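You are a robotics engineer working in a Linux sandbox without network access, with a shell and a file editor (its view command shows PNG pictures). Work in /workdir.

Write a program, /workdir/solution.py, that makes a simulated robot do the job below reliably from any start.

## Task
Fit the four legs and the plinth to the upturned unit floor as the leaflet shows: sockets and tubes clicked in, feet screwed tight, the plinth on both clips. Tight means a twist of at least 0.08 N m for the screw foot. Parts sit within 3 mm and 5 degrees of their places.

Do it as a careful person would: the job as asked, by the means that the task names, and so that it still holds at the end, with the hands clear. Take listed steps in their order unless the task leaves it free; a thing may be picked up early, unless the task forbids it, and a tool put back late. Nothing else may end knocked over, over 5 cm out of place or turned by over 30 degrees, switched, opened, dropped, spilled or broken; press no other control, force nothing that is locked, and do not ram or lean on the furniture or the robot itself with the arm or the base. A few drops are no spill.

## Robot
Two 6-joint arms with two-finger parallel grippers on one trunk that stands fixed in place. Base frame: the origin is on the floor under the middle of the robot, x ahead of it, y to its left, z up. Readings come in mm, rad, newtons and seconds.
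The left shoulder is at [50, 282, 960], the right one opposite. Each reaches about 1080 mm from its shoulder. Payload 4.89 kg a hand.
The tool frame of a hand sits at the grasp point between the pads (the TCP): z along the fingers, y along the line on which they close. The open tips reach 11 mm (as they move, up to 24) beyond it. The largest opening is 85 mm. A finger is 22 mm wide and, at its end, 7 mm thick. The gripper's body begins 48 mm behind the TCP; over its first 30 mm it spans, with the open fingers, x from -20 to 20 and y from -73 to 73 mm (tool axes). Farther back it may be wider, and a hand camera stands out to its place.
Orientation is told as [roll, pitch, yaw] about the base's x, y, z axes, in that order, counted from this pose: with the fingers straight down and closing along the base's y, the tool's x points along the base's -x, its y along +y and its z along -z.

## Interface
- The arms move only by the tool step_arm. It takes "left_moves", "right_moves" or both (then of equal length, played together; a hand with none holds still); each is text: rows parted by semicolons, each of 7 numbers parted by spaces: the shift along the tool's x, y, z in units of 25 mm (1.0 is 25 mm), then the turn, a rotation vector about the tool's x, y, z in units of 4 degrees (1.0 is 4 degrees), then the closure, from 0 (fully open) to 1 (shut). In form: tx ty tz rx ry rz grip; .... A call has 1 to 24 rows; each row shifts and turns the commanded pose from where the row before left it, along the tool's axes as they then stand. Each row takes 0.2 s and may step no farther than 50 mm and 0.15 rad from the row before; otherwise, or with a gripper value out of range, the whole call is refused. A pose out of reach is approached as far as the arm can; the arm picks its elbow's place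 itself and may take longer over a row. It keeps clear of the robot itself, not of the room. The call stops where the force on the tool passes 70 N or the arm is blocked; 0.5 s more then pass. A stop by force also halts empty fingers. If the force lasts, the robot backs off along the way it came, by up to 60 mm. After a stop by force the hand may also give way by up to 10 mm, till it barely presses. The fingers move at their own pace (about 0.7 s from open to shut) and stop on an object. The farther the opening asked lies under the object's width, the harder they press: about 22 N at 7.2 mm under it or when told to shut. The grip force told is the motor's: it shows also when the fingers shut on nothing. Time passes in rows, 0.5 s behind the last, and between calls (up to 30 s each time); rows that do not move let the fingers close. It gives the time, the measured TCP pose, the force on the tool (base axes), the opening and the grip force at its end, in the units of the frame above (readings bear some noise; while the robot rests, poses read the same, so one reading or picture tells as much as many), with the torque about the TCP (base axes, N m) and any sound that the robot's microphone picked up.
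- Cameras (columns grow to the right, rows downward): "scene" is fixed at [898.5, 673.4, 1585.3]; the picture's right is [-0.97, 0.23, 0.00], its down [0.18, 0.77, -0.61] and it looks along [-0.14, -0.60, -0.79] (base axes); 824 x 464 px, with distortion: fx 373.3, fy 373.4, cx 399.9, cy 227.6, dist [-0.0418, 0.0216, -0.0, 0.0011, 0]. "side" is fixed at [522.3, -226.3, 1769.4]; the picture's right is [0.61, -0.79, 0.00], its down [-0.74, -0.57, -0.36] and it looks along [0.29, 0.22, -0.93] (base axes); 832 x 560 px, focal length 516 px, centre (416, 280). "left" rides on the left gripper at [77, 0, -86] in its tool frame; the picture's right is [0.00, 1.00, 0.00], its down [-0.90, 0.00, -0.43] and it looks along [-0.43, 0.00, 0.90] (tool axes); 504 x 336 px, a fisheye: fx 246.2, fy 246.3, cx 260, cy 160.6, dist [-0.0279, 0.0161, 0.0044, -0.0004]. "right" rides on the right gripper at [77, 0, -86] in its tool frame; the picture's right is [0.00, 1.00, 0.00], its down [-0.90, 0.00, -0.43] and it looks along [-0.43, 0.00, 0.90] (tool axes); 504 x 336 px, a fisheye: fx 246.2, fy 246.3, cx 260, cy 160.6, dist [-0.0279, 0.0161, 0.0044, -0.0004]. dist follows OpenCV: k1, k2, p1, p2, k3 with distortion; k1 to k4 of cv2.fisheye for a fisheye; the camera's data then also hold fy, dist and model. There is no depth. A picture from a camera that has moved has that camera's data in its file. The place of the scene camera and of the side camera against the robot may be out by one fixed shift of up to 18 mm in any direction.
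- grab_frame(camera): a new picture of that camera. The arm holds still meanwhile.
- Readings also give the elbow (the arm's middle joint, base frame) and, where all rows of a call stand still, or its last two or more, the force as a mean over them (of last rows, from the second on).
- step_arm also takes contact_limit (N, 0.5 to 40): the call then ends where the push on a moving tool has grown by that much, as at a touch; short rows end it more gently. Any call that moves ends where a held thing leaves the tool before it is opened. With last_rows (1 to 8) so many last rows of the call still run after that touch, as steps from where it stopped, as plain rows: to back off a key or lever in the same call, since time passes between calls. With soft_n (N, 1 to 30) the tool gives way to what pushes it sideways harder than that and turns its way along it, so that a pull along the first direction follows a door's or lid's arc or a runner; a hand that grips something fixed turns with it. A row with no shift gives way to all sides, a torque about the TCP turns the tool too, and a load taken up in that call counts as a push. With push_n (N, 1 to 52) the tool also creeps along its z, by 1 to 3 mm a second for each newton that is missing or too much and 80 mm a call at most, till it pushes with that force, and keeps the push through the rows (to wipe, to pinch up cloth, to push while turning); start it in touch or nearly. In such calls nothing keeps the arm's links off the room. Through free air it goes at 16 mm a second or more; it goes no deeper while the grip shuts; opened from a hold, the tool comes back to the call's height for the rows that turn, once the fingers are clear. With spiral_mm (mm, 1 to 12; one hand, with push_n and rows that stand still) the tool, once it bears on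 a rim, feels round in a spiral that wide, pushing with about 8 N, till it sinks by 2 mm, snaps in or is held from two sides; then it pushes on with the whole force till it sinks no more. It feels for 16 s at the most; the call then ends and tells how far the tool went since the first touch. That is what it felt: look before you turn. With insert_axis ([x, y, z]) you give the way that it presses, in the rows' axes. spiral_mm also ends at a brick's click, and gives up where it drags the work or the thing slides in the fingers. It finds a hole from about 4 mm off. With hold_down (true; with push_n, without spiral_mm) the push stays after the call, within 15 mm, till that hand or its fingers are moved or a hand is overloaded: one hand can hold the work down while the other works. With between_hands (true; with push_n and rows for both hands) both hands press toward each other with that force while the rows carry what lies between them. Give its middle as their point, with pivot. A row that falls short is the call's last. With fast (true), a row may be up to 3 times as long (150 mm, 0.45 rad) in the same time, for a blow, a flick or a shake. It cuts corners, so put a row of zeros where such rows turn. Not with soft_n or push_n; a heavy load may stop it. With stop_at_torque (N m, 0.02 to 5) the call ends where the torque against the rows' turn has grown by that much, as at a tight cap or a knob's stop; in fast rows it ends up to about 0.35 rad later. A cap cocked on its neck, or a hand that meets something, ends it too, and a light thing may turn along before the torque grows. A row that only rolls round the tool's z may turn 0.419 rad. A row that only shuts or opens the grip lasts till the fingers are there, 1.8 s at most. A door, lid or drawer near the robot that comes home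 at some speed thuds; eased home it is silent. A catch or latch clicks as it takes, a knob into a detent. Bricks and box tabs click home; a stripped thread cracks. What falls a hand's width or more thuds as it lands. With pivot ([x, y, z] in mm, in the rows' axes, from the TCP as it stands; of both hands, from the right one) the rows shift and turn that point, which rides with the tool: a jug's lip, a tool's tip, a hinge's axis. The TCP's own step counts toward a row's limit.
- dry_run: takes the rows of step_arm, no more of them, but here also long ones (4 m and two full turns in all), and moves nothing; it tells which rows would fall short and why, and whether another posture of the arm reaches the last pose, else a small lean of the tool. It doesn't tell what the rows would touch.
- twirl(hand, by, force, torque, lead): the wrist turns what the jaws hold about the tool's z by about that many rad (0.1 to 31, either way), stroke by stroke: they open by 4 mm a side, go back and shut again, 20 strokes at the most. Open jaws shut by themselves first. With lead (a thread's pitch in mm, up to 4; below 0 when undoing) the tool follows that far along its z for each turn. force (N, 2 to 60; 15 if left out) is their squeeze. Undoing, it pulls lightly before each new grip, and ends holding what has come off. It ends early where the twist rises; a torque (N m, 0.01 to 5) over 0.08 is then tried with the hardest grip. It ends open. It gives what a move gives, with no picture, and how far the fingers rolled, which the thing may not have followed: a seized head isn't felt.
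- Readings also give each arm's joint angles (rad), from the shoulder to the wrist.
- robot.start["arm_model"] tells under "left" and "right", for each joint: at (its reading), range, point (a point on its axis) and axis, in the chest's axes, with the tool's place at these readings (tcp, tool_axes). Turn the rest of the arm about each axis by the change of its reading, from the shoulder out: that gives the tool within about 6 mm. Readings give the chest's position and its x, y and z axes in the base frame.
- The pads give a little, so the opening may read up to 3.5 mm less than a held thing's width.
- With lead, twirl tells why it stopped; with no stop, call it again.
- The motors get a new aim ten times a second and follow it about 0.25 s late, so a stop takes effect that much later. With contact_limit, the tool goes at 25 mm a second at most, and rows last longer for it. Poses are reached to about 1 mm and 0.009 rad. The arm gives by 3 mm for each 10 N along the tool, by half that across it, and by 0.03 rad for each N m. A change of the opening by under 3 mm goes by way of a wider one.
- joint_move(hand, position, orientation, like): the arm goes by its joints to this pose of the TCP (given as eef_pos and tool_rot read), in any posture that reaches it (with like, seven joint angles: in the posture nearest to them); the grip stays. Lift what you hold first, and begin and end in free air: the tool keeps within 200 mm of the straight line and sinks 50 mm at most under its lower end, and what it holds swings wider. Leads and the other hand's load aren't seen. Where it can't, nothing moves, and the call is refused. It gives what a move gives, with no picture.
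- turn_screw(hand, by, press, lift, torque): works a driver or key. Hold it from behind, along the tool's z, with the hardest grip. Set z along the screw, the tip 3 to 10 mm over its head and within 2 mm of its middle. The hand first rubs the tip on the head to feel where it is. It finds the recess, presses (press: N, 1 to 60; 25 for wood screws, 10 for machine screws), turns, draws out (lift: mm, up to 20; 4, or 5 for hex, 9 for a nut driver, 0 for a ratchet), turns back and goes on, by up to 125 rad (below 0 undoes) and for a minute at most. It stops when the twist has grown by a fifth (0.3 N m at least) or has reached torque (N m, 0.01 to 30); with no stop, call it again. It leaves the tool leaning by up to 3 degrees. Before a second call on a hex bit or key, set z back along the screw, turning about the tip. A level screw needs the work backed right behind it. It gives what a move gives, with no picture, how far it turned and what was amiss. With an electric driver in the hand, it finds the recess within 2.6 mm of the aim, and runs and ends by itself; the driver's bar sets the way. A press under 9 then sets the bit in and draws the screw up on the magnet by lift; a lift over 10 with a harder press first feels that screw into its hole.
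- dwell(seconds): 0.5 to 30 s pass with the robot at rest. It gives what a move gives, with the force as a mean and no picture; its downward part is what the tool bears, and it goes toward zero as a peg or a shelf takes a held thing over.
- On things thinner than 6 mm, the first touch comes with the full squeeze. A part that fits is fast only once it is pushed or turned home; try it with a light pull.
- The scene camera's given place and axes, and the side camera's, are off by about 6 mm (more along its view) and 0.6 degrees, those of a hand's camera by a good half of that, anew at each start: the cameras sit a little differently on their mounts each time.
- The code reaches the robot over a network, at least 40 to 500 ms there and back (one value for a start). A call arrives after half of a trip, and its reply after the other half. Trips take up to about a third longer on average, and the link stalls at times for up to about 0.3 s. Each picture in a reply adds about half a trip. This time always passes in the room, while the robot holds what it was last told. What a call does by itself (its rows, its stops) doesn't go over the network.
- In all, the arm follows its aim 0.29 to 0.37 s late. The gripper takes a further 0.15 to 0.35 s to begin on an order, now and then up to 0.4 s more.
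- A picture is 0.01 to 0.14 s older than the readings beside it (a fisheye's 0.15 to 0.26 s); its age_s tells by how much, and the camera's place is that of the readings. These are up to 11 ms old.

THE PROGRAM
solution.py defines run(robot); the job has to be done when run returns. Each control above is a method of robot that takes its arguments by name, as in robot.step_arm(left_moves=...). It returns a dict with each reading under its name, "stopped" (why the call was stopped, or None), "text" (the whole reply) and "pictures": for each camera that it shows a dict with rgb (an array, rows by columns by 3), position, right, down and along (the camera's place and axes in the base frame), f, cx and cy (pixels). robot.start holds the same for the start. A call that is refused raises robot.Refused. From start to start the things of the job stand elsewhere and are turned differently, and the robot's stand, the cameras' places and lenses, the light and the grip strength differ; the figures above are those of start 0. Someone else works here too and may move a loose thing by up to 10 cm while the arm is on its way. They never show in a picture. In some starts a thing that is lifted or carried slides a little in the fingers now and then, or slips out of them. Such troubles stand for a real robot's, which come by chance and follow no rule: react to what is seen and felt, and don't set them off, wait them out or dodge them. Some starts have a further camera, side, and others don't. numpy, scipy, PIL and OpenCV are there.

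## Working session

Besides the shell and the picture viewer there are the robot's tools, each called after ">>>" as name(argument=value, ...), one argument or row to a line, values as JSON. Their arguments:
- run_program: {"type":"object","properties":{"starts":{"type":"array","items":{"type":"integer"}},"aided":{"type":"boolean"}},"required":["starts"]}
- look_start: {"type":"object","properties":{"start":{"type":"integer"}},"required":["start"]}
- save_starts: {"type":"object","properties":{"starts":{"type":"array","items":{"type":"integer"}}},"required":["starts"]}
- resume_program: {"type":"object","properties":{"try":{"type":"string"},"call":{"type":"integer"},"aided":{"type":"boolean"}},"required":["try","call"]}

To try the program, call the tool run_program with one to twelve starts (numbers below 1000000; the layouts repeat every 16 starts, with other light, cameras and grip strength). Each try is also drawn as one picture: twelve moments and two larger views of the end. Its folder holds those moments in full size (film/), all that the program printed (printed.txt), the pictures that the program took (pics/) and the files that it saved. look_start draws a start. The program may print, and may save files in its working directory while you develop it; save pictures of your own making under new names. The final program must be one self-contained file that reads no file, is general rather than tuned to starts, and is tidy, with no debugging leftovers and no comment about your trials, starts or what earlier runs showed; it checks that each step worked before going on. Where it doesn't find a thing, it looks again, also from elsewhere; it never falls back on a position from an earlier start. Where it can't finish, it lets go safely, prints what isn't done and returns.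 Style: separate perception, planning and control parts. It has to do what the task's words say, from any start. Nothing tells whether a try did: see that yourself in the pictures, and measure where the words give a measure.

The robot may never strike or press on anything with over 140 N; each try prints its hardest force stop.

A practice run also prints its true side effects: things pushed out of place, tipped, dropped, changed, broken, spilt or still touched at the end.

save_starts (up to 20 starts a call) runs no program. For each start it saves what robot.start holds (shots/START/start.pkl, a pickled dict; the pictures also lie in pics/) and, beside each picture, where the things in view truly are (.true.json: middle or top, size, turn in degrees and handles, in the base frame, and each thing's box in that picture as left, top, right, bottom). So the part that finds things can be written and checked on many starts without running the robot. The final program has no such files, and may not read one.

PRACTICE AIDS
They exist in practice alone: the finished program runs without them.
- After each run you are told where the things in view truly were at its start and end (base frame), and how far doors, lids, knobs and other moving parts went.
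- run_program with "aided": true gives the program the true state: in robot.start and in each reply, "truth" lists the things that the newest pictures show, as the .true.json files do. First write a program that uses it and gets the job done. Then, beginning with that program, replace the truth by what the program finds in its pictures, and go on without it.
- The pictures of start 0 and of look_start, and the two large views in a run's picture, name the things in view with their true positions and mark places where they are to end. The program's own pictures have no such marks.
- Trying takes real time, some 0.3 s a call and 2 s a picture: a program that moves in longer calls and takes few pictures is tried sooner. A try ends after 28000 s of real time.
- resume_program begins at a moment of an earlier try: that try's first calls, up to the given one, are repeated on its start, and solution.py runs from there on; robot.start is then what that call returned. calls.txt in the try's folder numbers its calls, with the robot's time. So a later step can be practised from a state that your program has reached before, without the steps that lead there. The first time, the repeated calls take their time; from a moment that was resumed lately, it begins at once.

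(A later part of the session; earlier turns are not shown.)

```bash
cd /workdir; cat dev/src/40_plan.py
```

```text
# ======================================================================================
# Planning
# ======================================================================================

ROW_SHIFT, ROW_TURN, ROW_ROLL = 45.0, 0.14, 0.38        # the most that one row is asked to do
YAWS = np.arange(0, 360, 15) * DEG
LEANS = np.arange(-56, 57, 8) * DEG
PAD_POINT, PAD_HALF_WIDTH = 13.0, 11.0                  # a part is pinched this far back from the tips
ROOMS = (16.0, 8.0)                                     # opening to spare round a part, ample and scant
WIDTH = {SOCKET: 46.0, TUBE: 37.0, FOOT: 56.0, CLIP: 46.0, PLINTH: 16.0}
PINCH_LEVEL = {SOCKET: 0.0, TUBE: 88.0, FOOT: 39.0, CLIP: 0.0, PLINTH: 128.0}
TIPS_ABOVE = {SOCKET: 18.0, TUBE: 0.0, FOOT: 0.0, CLIP: 3.0, PLINTH: 0.0}
# A part that lies on its head is pinched elsewhere: (width, level).
HEAD_DOWN_PINCH = {SOCKET: (58.0, 14.0), TUBE: (37.0, 30.0), FOOT: (42.0, 13.0), CLIP: (46.0, 4.0)}


@dataclass
class Grasp:
    """A way to hold a part: the tool's pose in the part's frame, the width pinched and the room left round it."""
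    hand: Arm
    shape: Shape
    tool: np.ndarray
    width: float
    room: float
    cost: float
    source: np.ndarray = None       # where the part can be put back
    tries: int = 0                  # how often fitting it has been tried in this hold
    square: np.ndarray = None       # for a skewed pinch of the plinth, the tool's pose once that has come square

    @property
    def opening(self):
        return self.width + self.room

    def held(self, place):
        return Thing(self.shape, place @ inverse(self.tool))

    @property
    def spheres(self):
        """The hand together with points on the part."""
        points = carry(inverse(self.tool), self.shape.rim[::3])
        return np.vstack([hand_spheres(self.opening), np.pad(points, ((0, 0), (0, 1)))])


def line(start, end, step=ROW_SHIFT, angle=ROW_TURN):
    """Poses along the straight way from start (left out) to end, one for each row."""
    vector = rotation_between(start, end)
    count = int(max(1, np.ceil(apart(start, end) / step), np.ceil(np.linalg.norm(vector) / angle)))
    shares = np.arange(1, count + 1)[:, None] / count
    axes = start[:3, :3] @ Rotation.from_rotvec(shares * vector).as_matrix()
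    return list(frame(axes, start[:3, 3] + shares * (end[:3, 3] - start[:3, 3])))


def through(poses, step=ROW_SHIFT):
    return [pose for start, end in zip(poses, poses[1:]) for pose in line(start, end, step)]


# ---- keeping clear

def gaps_to(things, table, centres, radii):
    """The smallest gap between each set of spheres and the things or the table; told up to 40 mm.

    The heights of the table and of the flat boards on it are well known, so gaps to them count threefold.
    """
    gaps = np.minimum(3 * (centres[..., 2] - radii - table), 40)
    for thing in things:
        near = length(centres - thing.middle) - radii < thing.shape.size + 40
        gap = thing.distance(centres[near]) - np.broadcast_to(radii, near.shape)[near]
        gaps[near] = np.minimum(gaps[near], gap * (3 if thing.shape.holes else 1))
    return gaps.min(-1)


def clearance(arm, poses, hand, world):
    """The gap that is left at each pose of a move, over whatever low things may lie unseen on the table."""
    return gaps_to(world.things() + arm.partner, world.table + 25, *arm.spheres(poses, hand))


def rate(arm, poses, way, hand, world, part, touched):
    """What it costs to take or leave a part with the tool at each of the poses; infinite where it can't be done.

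    The tool goes off by the straight way and then upward. It may come very near the touched things.
    The part, if one is given, has to come clear along the same way.
    """
    slack = np.minimum(arm.slack(poses), arm.slack(frame(origin=way) @ poses))
    gap, things = np.where(slack > 5, 40.0, 0.0), world.things(touched) + arm.partner
    for share, height in ((0, 0), (1, 0), (1, 50), (1, 120), (0.33, 0), (0.66, 0), (1, 25), (1, 85), (1, 160)):
        live = np.flatnonzero(gap > 2.5)
        if not len(live):
            break
        station = arm.pulled_in(frame(origin=share * way + height * Z) @ poses[live])
        spheres = arm.spheres(station, hand)
        gap[live] = np.minimum(gap[live], gaps_to(things, world.table, *spheres))
        gap[live] *= gaps_to(touched, world.table, *spheres) > 0.8
        if height and part:
            load = carry(part.pose, part.shape.rim[::4])
            gap[live] *= gaps_to(things, world.table, load + (station - poses[live])[:, None, :3, 3], 0) > 0
    _, out, _, _, splay, roll = arm.posture(poses).T
    cost = ramp(slack, 45, 5) + 2.5 * ramp(gap, 16, 2.5) + (splay / 0.9) ** 2 + 0.3 * (roll / 3) ** 4 + out / 2000
    for tried in world.tried:
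        alike = length(poses[:, :3, :3] - tried[:3, :3]).max(1) < 0.45
        cost += 2.0 * alike * (length(poses[:, :3, 3] - tried[:3, 3]) < 25)
    return np.where(gap > 2.5, cost, np.inf)


def swing(arm, start, end):
    """Rows from start to end along which the posture changes evenly."""
    first, last = arm.posture(start), arm.posture(end)
    rough = arm.pose(np.linspace(first, last, 9))
    need = max(max(apart(a, b) / ROW_SHIFT, length(rotation_between(a, b)) / ROW_TURN)
               for a, b in zip(rough, rough[1:]))
    return list(arm.pose(np.linspace(first, last, int(8.2 * need) + 2))[1:])


def climb(arm, pose, height):
    """Poses straight up from pose to the height, drawn in where the arm's reach ends."""
    rise = max(height - pose[2, 3], 0)
    return list(arm.pulled_in(raised(pose, np.linspace(0, rise, int(np.ceil(rise / 38)) + 1))))


def plan_travel(arm, start, end, hand, world):
    """A way from start to end: up, across at the lowest height that is clear, and down."""
    best, widest = None, 3.0
    for height in max(start[2, 3], end[2, 3]) + np.arange(0, 330, 30):
        up, down = climb(arm, start, height), climb(arm, end, height)[::-1]
        across = swing(arm, up[-1], down[0])
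        dense = np.array(through([up[-1]] + across, 15))
        gap = clearance(arm, dense, hand, world).min()
        if gap > widest + 2:
            best, widest = up[1:] + across + down[1:], gap
        if widest > 20:
            break
    if best is None:
        raise Failure("no clear way for the arm")
    return through([start] + best)


def plan_views(arms, point, world, count, height=270.0):
    """Tool poses, count for each arm, from which its camera sees the point from far-apart sides."""
    yaw, lean, aim = lattice(YAWS, np.arange(-16, 41, 8) * DEG, (0.0, 0.35)).reshape(-1, 3).T
    turned = tool_pose((0, 0, 0), yaw, lean)
    camera = turned @ CAMERA_ON_TOOL
    rays = camera[:, :3, 2] - aim[:, None] * camera[:, :3, 1]
    level = world.table + height + camera[:, 2, 3]
    eyes = point - rays * ((point[2] - level) / np.minimum(rays[:, 2], -0.1))[:, None]
    plans, taken = [], []
    for arm in arms:
        poses = arm.pulled_in(frame(turned[:, :3, :3], eyes - camera[:, :3, 3]), 12)
        seen_from = poses @ CAMERA_ON_TOOL
        sight = unit(point - seen_from[:, :3, 3])
        merit = 250 / length(point - seen_from[:, :3, 3])
        merit *= (np.sum(sight * unit(rays), 1) > 0.96) & (sight[:, 2] < -0.5)
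        merit *= (arm.slack(poses) > 5) * (clearance(arm, poses, hand_spheres(FULL_OPENING), world) > 25)
        for thing in world.things():
            if thing.distance(point[None])[0] > 1:
                merit *= thing.entry(point, seen_from[:, :3, 3] - point) > 1
        merit *= (arm.posture(poses)[:, 1] > 220) & (abs(arm.posture(poses)[:, 5]) < 2.7)
        chosen = []
        for _ in range(count):
            fresh = np.min([np.minimum(length(sight - other), 0.7) for other in taken] + [np.full(len(sight), 0.7)], 0)
            if (merit * fresh).max() > 0.06:
                chosen.append(np.argmax(merit * fresh))
                taken.append(sight[chosen[-1]])
        plans += [(arm, poses[index]) for index in sorted(chosen, key=lambda index: arm.posture(poses[index])[5])]
    return plans


# ---- taking a part and putting it on a leg

def pinch(shape, yaw, lean):
    """Tool poses in a part's frame that pinch it across its axis."""
    corner = PAD_POINT * np.cos(lean) + PAD_HALF_WIDTH * abs(np.sin(lean))
    width, level = WIDTH[shape], np.maximum(PINCH_LEVEL[shape], TIPS_ABOVE[shape] + corner)
    if np.min(np.abs(lean)) > 100 * DEG:
        width, level = HEAD_DOWN_PINCH[shape]
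    return shift(0, 0, level) @ tool_pose((0, 0, 0), yaw, lean) @ shift(0, 0, PAD_POINT - finger_tip(width))


def way_off(part):
    """The straight way by which open fingers come clear of a part."""
    if slant(part.pose) > STANDING:
        return 45 * Z
    return part.pose[:3, 2] * {TUBE: 62, PLINTH: 45}.get(part.shape, 36)


def rate_pinches(arm, part, world, room, leans=LEANS):
    """The grasps of a part for each of YAWS and leans, with what it costs to take it so."""
    yaw, lean = lattice(YAWS, leans).reshape(-1, 2).T
    width = HEAD_DOWN_PINCH[part.shape][0] if abs(leans).min() > 100 * DEG else WIDTH[part.shape]
    tools = pinch(part.shape, yaw, lean)
    poses = part.pose @ tools
    cost = rate(arm, poses, way_off(part), hand_spheres(width + room, width), world, part, [part])
    steep = np.maximum(np.arccos(np.clip(-poses[:, 2, 2], -1, 1)), abs(lean) * (abs(lean) < 60 * DEG))
    cost += (steep / 0.9) ** 2 + 0.4 * steep + 1.5 * (room < ROOMS[0]) + abs(poses[:, 2, 1])
    if part.shape is CLIP:
        shut = hand_spheres(width)
        cost += 2.0 * (abs(np.sin(yaw)) < np.cos(35 * DEG))
        cost[(part.distance(carry(poses, shut[:, :3])) - shut[:, 3]).min(1) < -0.5] = np.inf
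        cost[abs(np.sin(yaw)) < np.cos(62 * DEG)] = np.inf
    return [Grasp(arm, part.shape, tool, width, room, each) for tool, each in zip(tools, cost)]


def rate_mounts(arm, shape, tools, leg, world, opening):
    """Cost of bringing a part to its leg with each tool pose (in the part's frame), and how far short it is let go.

    A foot is let go on top of its thread, and a clip as far down the tube as the hand can follow it.
    """
    heights = {CLIP: (1, 20, 38), FOOT: (THREAD,)}.get(shape, (0,))
    hand, costs = hand_spheres(opening, WIDTH[shape]), []
    for height in heights:
        part = Thing(shape, raised(world.seated(shape, leg), height))
        way = max(ENTRY[shape] + 12 - height, way_off(part)[2]) * Z
        touched = world.leg(leg) + [other for other in world.stock(shape) if world.leg_under(other) == leg]
        costs.append(rate(arm, part.pose @ tools, way, hand, world, part, touched) + height / 60)
    return np.min(costs, 0), np.take(heights, np.argmin(costs, 0))


def spin_cost(shape, spin):
    """A clip is best put on well short of facing outward, as tightening the foot turns it on clockwise."""
    return 0.2 * ((spin - 127 * DEG) % (2 * np.pi)) * (shape is CLIP)


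def plan_fitting(arms, parts, leg, world):
    """The (part, grasp) by which one of the parts goes to the leg in one carry most easily; None if none can."""
    shape, plans = parts[0].shape, []
    tools = pinch(shape, *lattice(YAWS, LEANS).reshape(-1, 2).T)
    for arm in arms:
        mount = rate_mounts(arm, shape, tools, leg, world, WIDTH[shape] + ROOMS[0])[0].reshape(len(YAWS), len(LEANS))
        mount = np.min([np.roll(mount, -steps, 0) + spin_cost(shape, spin) for steps, spin in enumerate(YAWS)], 0)
        for part, room in itertools.product(parts, ROOMS) if np.isfinite(mount).any() else ():
            for grasp, extra in zip(rate_pinches(arm, part, world, room), mount.ravel()):
                grasp.cost += extra
                plans.append((part, grasp))
    return min((plan for plan in plans if np.isfinite(plan[1].cost)), key=lambda plan: plan[1].cost, default=None)


def plan_mount(grasp, leg, world):
    """The pose, in the panel's frame, in which the held part is let go on the leg."""
    arm, seat = grasp.hand, world.seat(grasp.shape, leg)
    angles = np.arange(0, 360, 7.5) * DEG
    spins = turn(Z, angles)
    costs, heights = rate_mounts(arm, grasp.shape, spins @ grasp.tool, leg, world, grasp.opening)
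    costs += spin_cost(grasp.shape, angles)
    costs += 0.1 * abs(arm.posture(world.panel.pose @ seat @ spins @ grasp.tool) - arm.posture(arm.place))[:, 5]
    if not np.isfinite(costs).any():
        raise Failure(f"the {grasp.shape.name} cannot reach its place as it is held")
    return raised(seat, heights[costs.argmin()]) @ spins[costs.argmin()]


@dataclass
class Strokes:
    """How a hand turns a foot: leaning by lean, clockwise from the yaw first to the yaw last."""
    hand: Arm
    seat: np.ndarray
    lean: float
    first: float
    last: float

    def at(self, yaw, level=0.0):
        return raised(self.seat, level) @ pinch(FOOT, yaw, self.lean)

    def arc(self, start, end, levels=(0.0, 0.0), step=ROW_ROLL):
        count = int(abs(end - start) / min(step, ROW_TURN if self.lean else ROW_ROLL)) + 2
        return list(self.at(np.linspace(start, end, count), np.linspace(*levels, count)))

    @property
    def yaw(self):
        middle = (self.first + self.last) / 2
        return middle + wrap(heading(inverse(self.seat) @ self.hand.place @ TOOL_DOWN) - middle)


def plan_strokes(arms, leg, world):
    """The way to turn a leg's foot in the longest strokes."""
    seat = world.seated(FOOT, leg)
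    foot, hand, plans = Thing(FOOT, raised(seat, THREAD)), hand_spheres(WIDTH[FOOT] + ROOMS[0]), []
    for arm, lean in itertools.product(arms, np.array([0, 6, 12, 18, 26, 34]) * DEG):
        yaws = arm.posture(seat @ TOOL_DOWN)[0] - heading(seat) + np.arange(18, -19, -1) * 7.5 * DEG
        clear = np.isfinite(rate(arm, foot.pose @ pinch(FOOT, yaws, lean), 32 * Z, hand, world, foot, world.leg(leg)))
        runs, count = ndimage.label(clear)
        stroke = yaws[runs == 1 + np.bincount(runs)[1:].argmax()] if count else yaws[:1]
        if stroke[0] - stroke[-1] > 85 * DEG:
            ease = (stroke[0] - stroke[-1]) * (3 if lean == 0 else 1 - lean) + 0.3 * (apart(arm.place, seat) < 150)
            plans.append((ease + arm.slack(seat @ TOOL_DOWN) / 1000, Strokes(arm, seat, lean, stroke[0], stroke[-1])))
    if not plans:
        raise Failure("no arm reaches a foot to turn it")
    return max(plans, key=lambda plan: plan[0])[1]


# ---- putting a part down for a while

def free_spots(world, part, keep_clear):
    """The best few places on the table to put a part, and what each costs; keep_clear are spheres to stay off."""
    points = bench_grid(world.table + 10, 20, BENCH).reshape(-1, 3)
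    points = points[inside(world.work_area, points) > -10]
    room = np.min([thing.distance(points) for thing in world.things([part])], 0)
    cost = 2 * ramp(room, 130, 45) + ramp(points[:, 0], 700, 950) + abs(points[:, 1] - world.panel.pose[1, 3]) / 500
    cost += length(points - part.middle) / 1500
    cost[room <= (75 if slant(part.pose) > STANDING else 45)] = np.inf
    for x, y, _, radius in keep_clear:
        cost[length(points[:, :2] - (x, y)) < radius + 45] = np.inf
    spots = []
    while len(spots) < 8 and np.isfinite(cost).any():
        spots.append((points[cost.argmin()], cost.min()))
        cost[length(points - spots[-1][0]) < 70] = np.inf
    return spots


def plan_set_down(grasp, part, world, keep_clear=()):
    """Where to leave a held part, upright if it can be and else on its side: (cost, its pose)."""
    turned = tool_pose((0, 0, 0), *lattice(YAWS, np.arange(-56, 57, 4) * DEG).reshape(-1, 2).T)
    poses = turned @ inverse(grasp.tool)
    tilts = slant(poses)
    sides = [tilt * DEG for tilt, _ in RESTS[part.shape] if 60 < tilt < 120]
    topples = (5 if part.shape is TUBE else 30) * DEG
    rest = 0 if tilts.min() < topples else min(sides[0], 60 * DEG) if part.shape is CLIP else sides[0]
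    fitting = abs(tilts - rest) < abs(tilts - rest).min() + 1 * DEG
    poses, turned = poses[fitting], turned[fitting]
    rims = carry(poses, part.shape.rim)
    poses[:, :3, 3] -= np.column_stack([rims.mean(1)[:, :2], rims[..., 2].min(1)])
    facing = 0.5 * (1 + poses[:, 0, 2]) if rest else abs(poses[:, 1, 1]) * (part.shape is CLIP)
    hand, best = hand_spheres(grasp.opening, grasp.width), (np.inf, None)
    for spot, extra in free_spots(world, part, keep_clear):
        placed = shift(*spot[:2], world.table + 0.5) @ poses
        cost = rate(grasp.hand, placed @ grasp.tool, 60 * Z, hand, world, Thing(part.shape, placed[0]), [part])
        cost += extra + facing + 2 * rest + abs(tilts - rest).min() * 4
        if cost.min() < best[0]:
            best = cost.min(), placed[cost.argmin()]
    return best


def all_grasps(arms, part, world):
    """The cheapest feasible grasp of a part for each arm and lean, the cheapest first."""
    families = [LEANS]
    if slant(part.pose) > STANDING:
        families += [np.array([-90, -75, 75, 90]) * DEG, np.array([-150, -135, -120, 120, 135, 150]) * DEG]
    grasps = []
    for arm, leans in itertools.product(arms, families):
        options = [rate_pinches(arm, part, world, room, leans) for room in ROOMS]
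        for index in range(len(leans)):
            grasps.append(min((grasp for each in options for grasp in each[index::len(leans)]), key=lambda g: g.cost))
    return sorted((grasp for grasp in grasps if np.isfinite(grasp.cost)), key=lambda grasp: grasp.cost)


def plan_relay(arms, part, world, keep_clear=()):
    """The (part, grasp, pose) that takes a part to a better place or a better way up; None if there is none."""
    def steepness(grasp):
        return max(np.arccos(-grasp.tool[2, 2]) - LEANS.max() - 0.01, 0)

    plans = []
    for grasp in sorted(all_grasps(arms, part, world), key=lambda grasp: grasp.cost + 3 * (steepness(grasp) > 0))[:10]:
        cost, pose = plan_set_down(grasp, part, world, keep_clear)
        if pose is not None:
            plans.append((grasp.cost + cost, (part, grasp, pose)))
        if len(plans) == 4:
            break
    return min(plans, key=lambda plan: plan[0])[1] if plans else None


def plan_way_clear(arms, parts, world):
    """A relay of one of the parts or, where none can be taken, of a part that is in the way; None if neither."""
    for part in parts:
        if plan := plan_relay(arms, part, world):
            return plan
    options = []
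    for part in parts:
        alone = copy.copy(world)
        alone.loose = [part] + world.stock(PLINTH)
        for grasp in all_grasps(arms, part, alone):
            poses = raised(part.pose @ grasp.tool, np.array([0, 40, 80]))
            centres, radii = grasp.hand.spheres(poses, hand_spheres(grasp.opening))
            blockers = [other for other in world.loose
                        if other not in alone.loose and (other.distance(centres) - radii).min() < 8]
            low = centres[0, :, 2] - radii < world.table + 135
            options.append((len(blockers) + grasp.cost, blockers, np.column_stack([centres[0], radii])[low]))
    for _, blockers, corridor in sorted(options, key=lambda option: option[0])[:3]:
        for blocker in blockers:
            if plan := plan_relay(arms, blocker, world, corridor):
                return plan
    return None


# ---- the plinth

PLINTH_READY = shift(0, 10, 31) @ PLINTH_SEAT       # clear of the tongues, the pockets just above them
PLINTH_RUN_IN = 300.0                               # it comes in lengthways, in front of the legs
SKEWED_DEPTH = 15.0                                 # how far the fingers of a skewed pinch reach past its top edge
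TIP_OUT = ((3.7, 0), (3.7, 14), (7, 18), (11, 22), (14, 29))    # (degrees, mm up) that its stand allows


def plinth_pinches(steepest=52, offsets=(-20, -10, 0, 10, 20)):
    """Tool poses in the plinth's frame that pinch its top edge, and what each costs."""
    leans = np.arange(-steepest, steepest + 1, 4) * DEG
    offset, yaw, lean = lattice(offsets, (0, np.pi), leans).reshape(-1, 3).T
    return shift(offset, 0, 0) @ pinch(PLINTH, yaw, lean), abs(offset) / 25 + (lean / 0.9) ** 2 + 0.4 * abs(lean)


def skewed(tool, angle):
    """A square pinch of the plinth, turned so that one pad lies on the top edge and the other's tip on the face."""
    side, half = np.sign(angle), WIDTH[PLINTH] / 2
    edge = shift(0, side * half, 2 * PLINTH.middle[2])
    spread = (half + (SKEWED_DEPTH + 3) / 2 * abs(np.sin(angle))) / np.cos(angle) - half
    return edge @ turn(X, angle) @ shift(0, -side * spread, 0) @ inverse(edge) @ tool


def plan_plinth(arms, plinth, world):
    """The grasp that takes the plinth from where it stands onto the clips; None if there is none.

    Where it stands too far off to be pinched squarely, the pinch is skewed as little as will do.
    """
    width, seat = WIDTH[PLINTH], world.seated(PLINTH, None)
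    way = (world.panel.pose @ PLINTH_READY - seat)[:3, 3]
    for size in np.arange(0, 46, 3) * DEG:
        tools, effort = plinth_pinches(28, (0,)) if size else plinth_pinches()
        if size:
            tools = raised(tools, 2 * PLINTH.middle[2] - PINCH_LEVEL[PLINTH] + PAD_POINT - SKEWED_DEPTH)
        plans, room = [], ROOMS[0] + 36 * np.sin(size)
        for arm, skew in itertools.product(arms, {-size, size}):
            turned, hand = skewed(tools, skew), hand_spheres(width + room, width)
            cost = -arm.slack(plinth.pose @ turned) / 3 if skew else effort.copy()
            cost += rate(arm, plinth.pose @ turned, way_off(plinth), hand, world, plinth, [plinth])
            cost += rate(arm, seat @ tools, way, hand_spheres(width + ROOMS[0], width), world, None, [plinth])
            square = tools[cost.argmin()] if skew else None
            plans.append(Grasp(arm, PLINTH, turned[cost.argmin()], width, room, cost.min(), square=square))
        if np.isfinite(min(plan.cost for plan in plans)):
            return min(plans, key=lambda plan: plan.cost)
    return None


def plan_tip_out(plinth, grasp):
    """Tool poses that ease the plinth up in its stand and tip it toward the arm, till a skewed pinch is square.

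    A skewed pinch bears little, so it is at all times as square as the arm's reach lets it be.
    """
    stations, side = [], np.sign(grasp.tool[1, 2])
    tools = skewed(grasp.square, side * np.arange(0, 46, 0.5) * DEG)
    for tilt, rise in TIP_OUT:
        poses = raised(plinth.pose, rise) @ turn(X, side * tilt * DEG) @ tools
        stations.append(poses[np.argmax(grasp.hand.slack(poses) > 2)])
    return stations


def plan_run_in(grasp, world):
    """Tool poses along which the held plinth comes in front of the legs, from whichever side is clearer."""
    ways, share = [], np.linspace(1, 0, 16)
    for side in (-1, 1):
        aside = shift(side * PLINTH_RUN_IN * share, 6 * ramp(share, 0, 0.2), 10 * ramp(share, 0, 0.5))
        poses = world.panel.pose @ aside @ PLINTH_READY @ grasp.tool
        slack = grasp.hand.slack(poses)
        gap = clearance(grasp.hand, poses, grasp.spheres, world).min()
        ways.append((min(gap, slack.min()) + slack[0] / 1000, poses))
    room, poses = max(ways, key=lambda way: way[0])
    if room < 1:
        raise Failure("no clear way for the plinth to the legs")
    return list(poses)


# ---- bringing the panel within reach

MOST_SHIFT, MOST_TURN = 38.0, 22 * DEG      # the panel stays this near to where it was laid
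DRAG_RADIUS = 110.0                         # the mean lever of the friction under the panel


def dragged(pose, leg, steps):
    """The panel's poses, for each of the directions, as it is dragged step by step by one socket."""
    poses = []
    for step in steps:
        lever = carry(pose, np.array([[*PANEL.holes[leg], 0]]))[..., 0, :] - pose[..., :3, 3]
        across = np.cross(Z, lever)
        spin = np.sum(across * step, -1) / (DRAG_RADIUS ** 2 + length(lever) ** 2)
        middle = pose[..., :3, 3] + step - spin[..., None] * across
        pose = frame(origin=middle) @ turn(Z, spin) @ frame(pose[..., :3, :3])
        poses.append(pose)
    return np.array(poses)


def plan_drag(arms, world):
    """A (leg, grasp, offset) that brings the plinth's seat nearer to the arm that fetches it; None if none helps."""
    plinth, panel = world.stock(PLINTH)[0], world.panel.pose
    plan = plan_plinth(arms, plinth, world.finished(panel))
    tools = plinth_pinches(36)[0]
    arm = max(arms, key=lambda arm: arm.slack(plinth.pose @ tools).max())
    tools = tools[arm.slack(plinth.pose @ tools) > 5][::3]
    if (plan and plan.cost < 3 and plan.square is None) or not len(tools):
        return None

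    def worth(poses):
        return np.minimum(arm.slack((poses @ PLINTH_READY)[..., None, :, :] @ tools).max(-1), 30)

    directions = np.stack([np.cos(YAWS), np.sin(YAWS), 0 * YAWS], -1)
    rim, drags = PANEL.rim[PANEL.rim[:, 2] == -18][::2] + 9 * Z, []
    for leg in range(4):
        poses = dragged(panel, leg, [6 * directions] * 12)
        change = inverse(world.first_place) @ poses
        gaps = [thing.distance(carry(poses, rim)).min(-1) - min(thing.distance(carry(panel, rim)).min() - 1, 12)
                for thing in world.things([world.panel, *world.fitted.values()])]
        allowed = (np.min(gaps, 0) > 0) & (length(change[..., :3, 3]) < MOST_SHIFT) & (abs(heading(change)) < MOST_TURN)
        gain = (worth(poses) - worth(panel) - 0.3 * np.arange(12)[:, None]) * np.logical_and.accumulate(allowed)
        step, way = np.unravel_index(gain.argmax(), gain.shape)
        drags.append((gain.max(), leg, 6 * (step + 1) * directions[way]))
    for gain, leg, offset in sorted(drags, key=lambda drag: -drag[0]):
        socket = world.fitted[SOCKET, leg]
        for grasp in all_grasps(arms, socket, world) if gain > 8 else ():
            end = frame(origin=offset) @ socket.pose @ grasp.tool
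            if np.isfinite(rate(grasp.hand, end[None], 36 * Z, hand_spheres(grasp.opening), world, None, [socket])[0]):
                return leg, grasp, offset
    return None
```

```bash
cd /workdir; cat dev/src/50_control.py; sed -n 1,330p dev/src/60_job.py
```

```text
# ======================================================================================
# Control
# ======================================================================================

ROWS_PER_CALL = 24
SQUEEZE = 12.0                  # the fingers are told this much less than a part's width
MISHAPS = ("pop", "thud", "crack")


class Link:
    """The robot, its latest readings and what it has heard since the last motion began."""

    def __init__(self, robot):
        self.robot, self.reading, self.heard = robot, robot.start, ""

    def play(self, paths, rest=0, **options):
        """Takes each hand along its poses, a row for each; returns whether a stop in the options ended it."""
        count = max(map(len, paths.values())) + rest
        rows = {hand.name + "_moves": hand.rows(path, count) for hand, path in paths.items()}
        self.heard = ""
        for first in range(0, count, ROWS_PER_CALL):
            moves = {name: "; ".join(texts[first:first + ROWS_PER_CALL]) for name, texts in rows.items()}
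            try:
                self.reading = self.robot.step_arm(**moves, **options)
            except self.robot.Refused as refusal:
                raise Failure(f"a move was refused: {refusal}") from refusal
            self.heard += str(self.reading.get("heard") or "")
            reason = self.reading["stopped"]
            if reason and "left the tool" in reason:
                raise Failure("the part slipped out of the fingers")
            if any(sound in self.heard for sound in MISHAPS):
                raise Failure(f"heard a {self.heard}")
            if reason and not options:
                raise Failure(f"a move was stopped: {reason}")
            if reason:
                return True
        return False


class Hand(Arm):
    """One arm with its gripper and its camera."""

    def __init__(self, name, link):
        super().__init__(name, link.reading)
        self.link, self.camera, self.closure = link, Camera(), 0.0
        self.grasp = None           # how it holds a part, while it does

    def read(self, name):
        return np.array(self.link.reading[f"{self.name}_{name}"], float)

    @property
    def place(self):
        return frame(Rotation.from_euler("xyz", self.read("tool_rot")).as_matrix(), self.read("eef_pos")) @ TOOL_DOWN

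    @property
    def opening(self):
        return float(self.read("width"))

    @property
    def load(self):
        return self.grasp.held(self.place)

    def rows(self, path, count):
        poses = [self.place] + list(path)
        poses += poses[-1:] * (count + 1 - len(poses))
        steps = [(*(inverse(a) @ b)[:3, 3] / 25, *rotation_between(a, b) / (4 * DEG), self.closure)
                 for a, b in zip(poses, poses[1:])]
        return [" ".join(f"{number:.4f}" for number in step) for step in steps]

    def follow(self, path, rest=0, **options):
        stopped = self.link.play({self: path}, rest, **options)
        if self.grasp and not self.holds(self.grasp.width):
            raise Failure(f"the {self.grasp.shape.name} is no longer between the fingers")
        return stopped

    def move(self, pose, step=ROW_SHIFT, rest=0, **options):
        return self.follow(line(self.place, pose, step), rest, **options)

    def arrive(self, pose, within=1.2):
        """Makes up for what a longer move has left over, and comes to rest."""
        for _ in range(3):
            self.move(pose, 15, rest=1)
            if apart(self.place, pose) < within:
                return
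        if apart(self.place, pose) > 3 * within:
            raise Failure(f"the {self.name} hand falls short")

    def feel(self, pose, limit=6.0, step=10.0):
        """Moves slowly toward the pose; returns whether it touched something on the way."""
        return self.move(pose, step, contact_limit=limit)

    def rise(self, height, step=15.0, **options):
        return self.follow(through(climb(self, self.place, self.place[2, 3] + height), step), **options)

    def hoist(self, pose):
        """Creeps up to a pose near the end of the reach, where the arm gives much under a load."""
        for _ in range(4):
            self.follow(line(self.place, raised(pose, max(self.place[2, 3] - pose[2, 3], 0)), 2, 0.03))
            if self.place[2, 3] > pose[2, 3] - 1.5:
                return
        raise Failure(f"the {self.name} hand is held down")

    def press(self, force, spiral):
        """Presses down with the force, feeling round for the hole."""
        down = [round(float(number), 3) for number in -self.place[2, :3]]
        self.follow([], rest=2, push_n=force, spiral_mm=spiral, insert_axis=down)

    def set_opening(self, opening):
        """Sets what the fingers are told in all rows from now on."""
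        self.closure = float(np.clip(1 - opening / FULL_OPENING, 0, 1))

    def grip(self, opening):
        self.set_opening(opening)
        self.follow([], rest=1)

    def holds(self, width):
        return self.opening > width - 7

    def close_on(self, shape, width, room=ROOMS[0]):
        self.grip(width - SQUEEZE)
        if not self.holds(width) or self.opening > width + max(room - 12, 4):
            raise Failure(f"the fingers did not close on a {shape.name}")

    def look(self, screens=()):
        picture = self.link.robot.grab_frame(camera=self.name)["pictures"][self.name]
        return View(picture, self.camera, self.opening, screens)


SWEEP_HEIGHT = 1090.0
# Stations of the left hand as (x, y, yaw, lean); the right hand mirrors them.
SWEEP = ((330, 300, 0, 0), (560, 180, 0, 0), (730, 430, 0, 0), (870, 220, 0, 14), (860, 400, -90, 0),
         (600, 200, -90, 0), (400, 500, -60, 0))
OVER_PARTS = 175.0              # at this height over the table the fingers clear all loose parts
TIGHT = 0.08                    # N m
FACING = 2.5 * DEG              # a clip this near to outward takes the plinth
MOST_TRIES = 14                 # of any one step


class Scout:
    """Takes the hands about, and keeps the world up to date with their cameras."""

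    def __init__(self, robot):
        self.link = Link(robot)
        self.hands = [Hand(name, self.link) for name in ("left", "right")]
        self.active = self.hands[0]
        self.world = None
        self.sweeps = 0

    # ---- getting about

    def other(self, hand):
        return self.hands[hand is self.hands[0]]

    @property
    def carrier(self):
        return next((hand for hand in self.hands if hand.grasp), None)

    def note_partners(self):
        """Tells each arm where the other will be while it works: parked, or where it is if it has a load."""
        for hand in self.hands:
            self.other(hand).partner = hand.bulk(hand.place) + [hand.load] if hand.grasp else hand.bulk(hand.parking)

    def park(self, hand):
        if apart(hand.place, hand.parking) > 30:
            hand.partner = self.other(hand).bulk(self.other(hand).place)
            hand.follow(plan_travel(hand, hand.place, hand.parking, hand_spheres(FULL_OPENING), self.world))
        self.note_partners()

    def travel(self, hand, goal, exact=True):
        """Takes a hand to the goal, the other arm out of the way unless it holds something."""
        other = self.other(hand)
        if other.grasp is None:
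            self.park(other)
        self.active = hand
        self.note_partners()
        spheres = hand.grasp.spheres if hand.grasp else hand_spheres(FULL_OPENING * (1 - hand.closure))
        hand.follow(plan_travel(hand, hand.place, goal, spheres, self.world), rest=0 if exact else 3)
        if exact:
            hand.arrive(goal)

    def look_at(self, point, count, hands=None, height=270.0):
        """Pictures of a point from several sides, count from each hand; a hand with a load looks alone."""
        if hands is None:
            hands = [self.carrier] if self.carrier else [self.active, self.other(self.active)]
        self.note_partners()
        views = []
        for hand, pose in plan_views(hands, point, self.world, count + 2 * bool(hands[0].grasp), height):
            if not hand.grasp:
                hand.set_opening(FULL_OPENING)
            self.travel(hand, pose, exact=False)
            views.append(hand.look([hand.load] if hand.grasp else []))
        if not views:
            raise Failure("no camera can be brought to see the place")
        return views

    def sweep(self):
        """Pictures of the whole bench from above, each time from other places."""
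        views, aside = [], (0, 70, 35)[self.sweeps % 3]
        self.sweeps += 1
        for hand in (self.active, self.other(self.active)):
            if self.world:
                self.park(hand)
            hand.set_opening(FULL_OPENING)
        self.link.play({hand: through([hand.place] + climb(hand, hand.place, SWEEP_HEIGHT)) for hand in self.hands})
        for x, y, yaw, lean in SWEEP:
            goals = [tool_pose((x - aside, (y + aside) * hand.side, SWEEP_HEIGHT), yaw * DEG * hand.side, lean * DEG)
                     for hand in self.hands]
            self.link.play({hand: line(hand.place, goal) for hand, goal in zip(self.hands, goals)}, rest=3)
            views += [hand.look() for hand in self.hands]
        return views

    # ---- finding things

    def survey(self):
        views = self.sweep()
        panel = find_panel(views)
        if panel is None:
            raise Failure("the panel is not to be seen")
        balance_white(views, panel)
        self.world = World(panel)
        views += self.look_at(panel.pose[:3, 3], 3, height=340)
        if calibrate(views, panel) < 0.6:
            raise Failure("the panel's edges cannot be made out")
        world = self.world = World(panel)
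        world.table_outline = find_table(views, world.table)
        world.loose += find_plinth(views, world.table)
        world.boards = find_boards(views, world)
        self.add_parts(views, BENCH, fallen=False)
        world.holder = find_holder(views, world)
        laid_out = [part.middle for part in world.loose if part.shape is not PLINTH]
        world.work_area = ConvexHull(np.vstack([carry(panel.pose, PANEL.rim), *laid_out])[:, :2]).equations

    def missing(self, shape):
        known = self.world.loose + list(self.world.fitted.values()) + [hand.grasp for hand in self.hands if hand.grasp]
        return STOCK[shape] - sum(part.shape is shape for part in known)

    def add_parts(self, views, window, fallen=True):
        if self.missing(PLINTH):
            self.world.loose += find_plinth(views, self.world.table)
        for shapes in ((SOCKET, TUBE, FOOT), (CLIP,)):
            shapes = [shape for shape in shapes if self.missing(shape) > 0]
            for part in find_parts(shapes, views, self.world, window, fallen) if shapes else ():
                if self.missing(part.shape) > 0:
                    self.world.loose.append(part)

    def search(self):
        """Looks over the whole bench for missing parts."""
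        self.add_parts(self.sweep(), BENCH)

    def look_again(self, place):
        """Finds anew the loose parts round a place, and those that have gone from there."""
        world = self.world
        views = self.look_at(np.array([*place[:2], world.table + 30]), 3)
        gone = [part for view in views for part in gone_parts(view, world, place, 350)]
        doubtful = [part for part in world.loose if length((part.middle - place)[:2]) < 130 or gone.count(part) > 1]
        world.loose = [part for part in world.loose if part not in doubtful]
        self.add_parts(views, around(place, 220))
        for part in doubtful:
            alone = all(other.distance(part.middle[None])[0] > 15 for other in world.loose)
            if self.missing(part.shape) > 0 and alone and likeness(part, views, world.things()) > 0.75:
                world.loose.append(part)

    def check_panel(self):
        """Finds the panel anew, and with it which parts are on each leg; returns the views."""
        world = self.world
        views = self.look_at(world.panel.pose[:3, 3], 3, height=310)
        if not follow_panel(views, world) and not seek_panel(views, world):
            raise Failure("the panel is not to be seen where it was")
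        for leg in range(4):
            self.check_leg(leg, views)
        return views

    def check_leg(self, leg, views):
        """Forgets the parts that have come off a leg, and notes a missing one that has dropped onto it."""
        world = self.world
        world.loose = [part for part in world.loose if world.leg_under(part) != leg]
        stack = [shape for shape in (SOCKET, TUBE, FOOT) if (shape, leg) in world.fitted]
        while stack and not find_on_leg(stack[-1], leg, views, world):
            del world.fitted[stack.pop(), leg]
        if (CLIP, leg) in world.fitted and FOOT not in stack:
            if TUBE not in stack or not find_on_leg(CLIP, leg, views, world):
                del world.fitted[CLIP, leg]
        for shape in ((SOCKET,), (TUBE,), (CLIP, FOOT), (CLIP,))[len(stack)]:
            wanted = (shape, leg) in PLACES and (shape, leg) not in world.fitted and self.missing(shape) > 0
            if wanted and (part := find_on_leg(shape, leg, views, world)):
                if shape in (CLIP, FOOT):
                    world.fitted[shape, leg] = part
                else:
                    world.loose.append(part)


class Fitter(Scout):
    """Does the job step by step, and checks each step."""

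    def __init__(self, robot):
        super().__init__(robot)
        self.tight, self.faced = set(), set()
        self.drags_left, self.inspected = 3, False

    # ---- taking a part and letting it go

    def confirm(self, hand, part):
        view = hand.look()
        if not follow_part(part, view, self.world) or gone_parts(view, self.world, part.middle, 120):
            raise Failure(f"things round the {part.shape.name} are no longer as they were")

    def reach_for(self, part, grasp):
        """Brings the open fingers down round a part, checking its place on the way."""
        hand = grasp.hand

        def outside():
            return frame(origin=way_off(part)) @ part.pose @ grasp.tool

        self.world.tried.append(part.pose @ grasp.tool)
        hand.set_opening(grasp.opening)
        descent = climb(hand, outside(), self.world.table + OVER_PARTS)[::-1]
        self.travel(hand, descent[0])
        self.confirm(hand, part)
        if len(descent) > 1:
            hand.follow(through(descent, 20))
            hand.arrive(outside())
            self.confirm(hand, part)
        hand.arrive(outside())
        if hand.feel(part.pose @ grasp.tool):
            raise Failure(f"the fingers met something on their way to the {part.shape.name}")
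        hand.arrive(part.pose @ grasp.tool)
        self.confirm(hand, part)

    def take(self, part, grasp):
        self.reach_for(part, grasp)
        grasp.source = part.pose
        if grasp.square is None:
            grasp.hand.close_on(part.shape, grasp.width, grasp.room)
        else:
            self.tip_out(part, grasp)
        self.world.loose.remove(part)
        grasp.hand.grasp = grasp

    def lift(self, hand):
        if hand.rise(length(way_off(hand.load)), 10, contact_limit=20):
            raise Failure(f"the {hand.grasp.shape.name} does not come free")

    def see_load(self, hand, view):
        """Corrects the grasp for how the part really sits between the fingers."""
        hand.grasp.tool = inverse(follow_held(hand.load, hand.place, view, self.world.things())) @ hand.place

    def let_go(self, hand):
        grasp, part = hand.grasp, hand.load
        hand.grasp = None
        hand.grip(grasp.opening)
        hand.rise(max(part.top - hand.place[2, 3] + 40, 40), rest=3)

    def set_down(self, hand, pose=None):
        """Leaves the held part on the table: at the pose, else at a free place, else where it came from."""
        grasp = hand.grasp
        if pose is None and grasp.shape is not PLINTH:
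            pose = plan_set_down(grasp, hand.load, self.world)[1]
        pose = grasp.source if pose is None else pose
        self.travel(hand, hand.pulled_in(raised(pose, 45) @ grasp.tool))
        self.see_load(hand, hand.look())
        if hand.feel(raised(pose, 7) @ grasp.tool) and apart(hand.load.pose, pose) > 20:
            raise Failure(f"the place for the {grasp.shape.name} is not free")
        hand.feel(raised(pose, -3) @ grasp.tool, 2.0, 1.2)
        self.world.loose.append(hand.load)
        self.let_go(hand)
        self.look_again(pose[:3, 3])

    # ---- the legs

    def bring(self, hand, leg):
        """Takes the held part to just over its leg; returns where it is to be let go, in the panel's frame."""
        grasp, world = hand.grasp, self.world
        target = plan_mount(grasp, leg, world)
        mouth = shift(0, 0, SEAT_LEVEL[grasp.shape] + ENTRY[grasp.shape] - target[2, 3]) @ target
        self.travel(hand, hand.pulled_in(raised(world.panel.pose @ mouth, 22) @ grasp.tool))
        view = hand.look()
        if not follow_panel([view], world, [hand.load]):
            raise Failure("the panel is not where it was")
        self.see_load(hand, view)
        if hand.feel(raised(world.panel.pose @ mouth, 6) @ grasp.tool):
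            hand.rise(4)
        return target

    def click_in(self, hand, goal):
        """Presses a socket or a tube home. One that isn't heard to click has to hold a light pull."""
        hand.press(25, 5)
        if "snap" not in self.link.heard:
            pressed = hand.place
            hand.rise(4, 2, rest=3)
            if pressed[2, 3] - goal[2, 3] > 6 or hand.read("wrist_force")[2] > -2.5:
                raise Failure(f"the {hand.grasp.shape.name} did not click in")
            hand.move(pressed, 2)
        hand.feel(frame(goal[:3, :3], (*goal[:2, 3], hand.place[2, 3])), 4.0, 1.5)

    def slide_on(self, hand, goal):
        """Lowers a clip or a foot over the tube, feeling for its way if it doesn't go down at once."""
        hand.feel(goal)
        if hand.place[2, 3] - goal[2, 3] > 4:
            hand.press(6, 4)
        if hand.place[2, 3] - goal[2, 3] > 5:
            raise Failure(f"the {hand.grasp.shape.name} did not go down to its place")

    def mount(self, hand, leg, target):
        shape, world = hand.grasp.shape, self.world
        goal = world.panel.pose @ target @ hand.grasp.tool
        (self.click_in if shape in (SOCKET, TUBE) else self.slide_on)(hand, goal)
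        world.fit(shape, leg, target if shape is FOOT else world.seat(shape, leg) @ turn(Z, heading(target)))
        self.tight.discard(leg)
        self.faced.discard(leg)
        self.let_go(hand)
        part = world.fitted[shape, leg]
        view, others = hand.look(), world.things([part])
        if share_in_view(part, view, others) > 0.4 and likeness(part, [view], others) < 0.3:
            raise Failure(f"the {shape.name} is not to be seen on its leg")

    def fit_part(self, shape, leg):
        world, hand = self.world, self.carrier
        if hand is None:
            standing = [part for part in world.stock(shape) if world.leg_under(part) == leg]
            plan = plan_fitting(self.hands, standing or world.stock(shape), leg, world)
            if plan is None:
                return self.clear_way(standing or world.stock(shape))
            self.take(*plan)
            hand = self.carrier
            if standing:
                spin = heading(inverse(world.panel.pose) @ hand.load.pose)
                return self.mount(hand, leg, world.seat(shape, leg) @ turn(Z, spin))
            self.lift(hand)
        hand.grasp.tries += 1
        self.mount(hand, leg, self.bring(hand, leg))

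    def clear_way(self, parts):
        """Moves a part that cannot be fitted from where it lies, or one that is in its way."""
        plan = plan_way_clear(self.hands, parts, self.world)
        if plan is None:
            self.look_again(parts[0].middle)
            raise Failure(f"a {parts[0].shape.name} is out of reach")
        part, grasp, pose = plan
        self.take(part, grasp)
        self.lift(grasp.hand)
        self.set_down(grasp.hand, pose)

    def draw_panel_near(self):
        """Slides the panel a little by a socket, where the arm could not reach the plinth's seat otherwise."""
        world = self.world
        plan = plan_drag(self.hands, world) if world.stock(PLINTH) else None
        self.drags_left = self.drags_left - 1 if plan else 0
        if plan:
            leg, grasp, offset = plan
            hand = grasp.hand
            self.reach_for(world.fitted[SOCKET, leg], grasp)
            hand.close_on(SOCKET, grasp.width, grasp.room)
            world.fit(SOCKET, leg, world.seat(SOCKET, leg))
            start = hand.place
            hand.feel(frame(origin=offset) @ start, 20, 4)
            way = (hand.place - start)[:3, 3] * (1, 1, 0)
```

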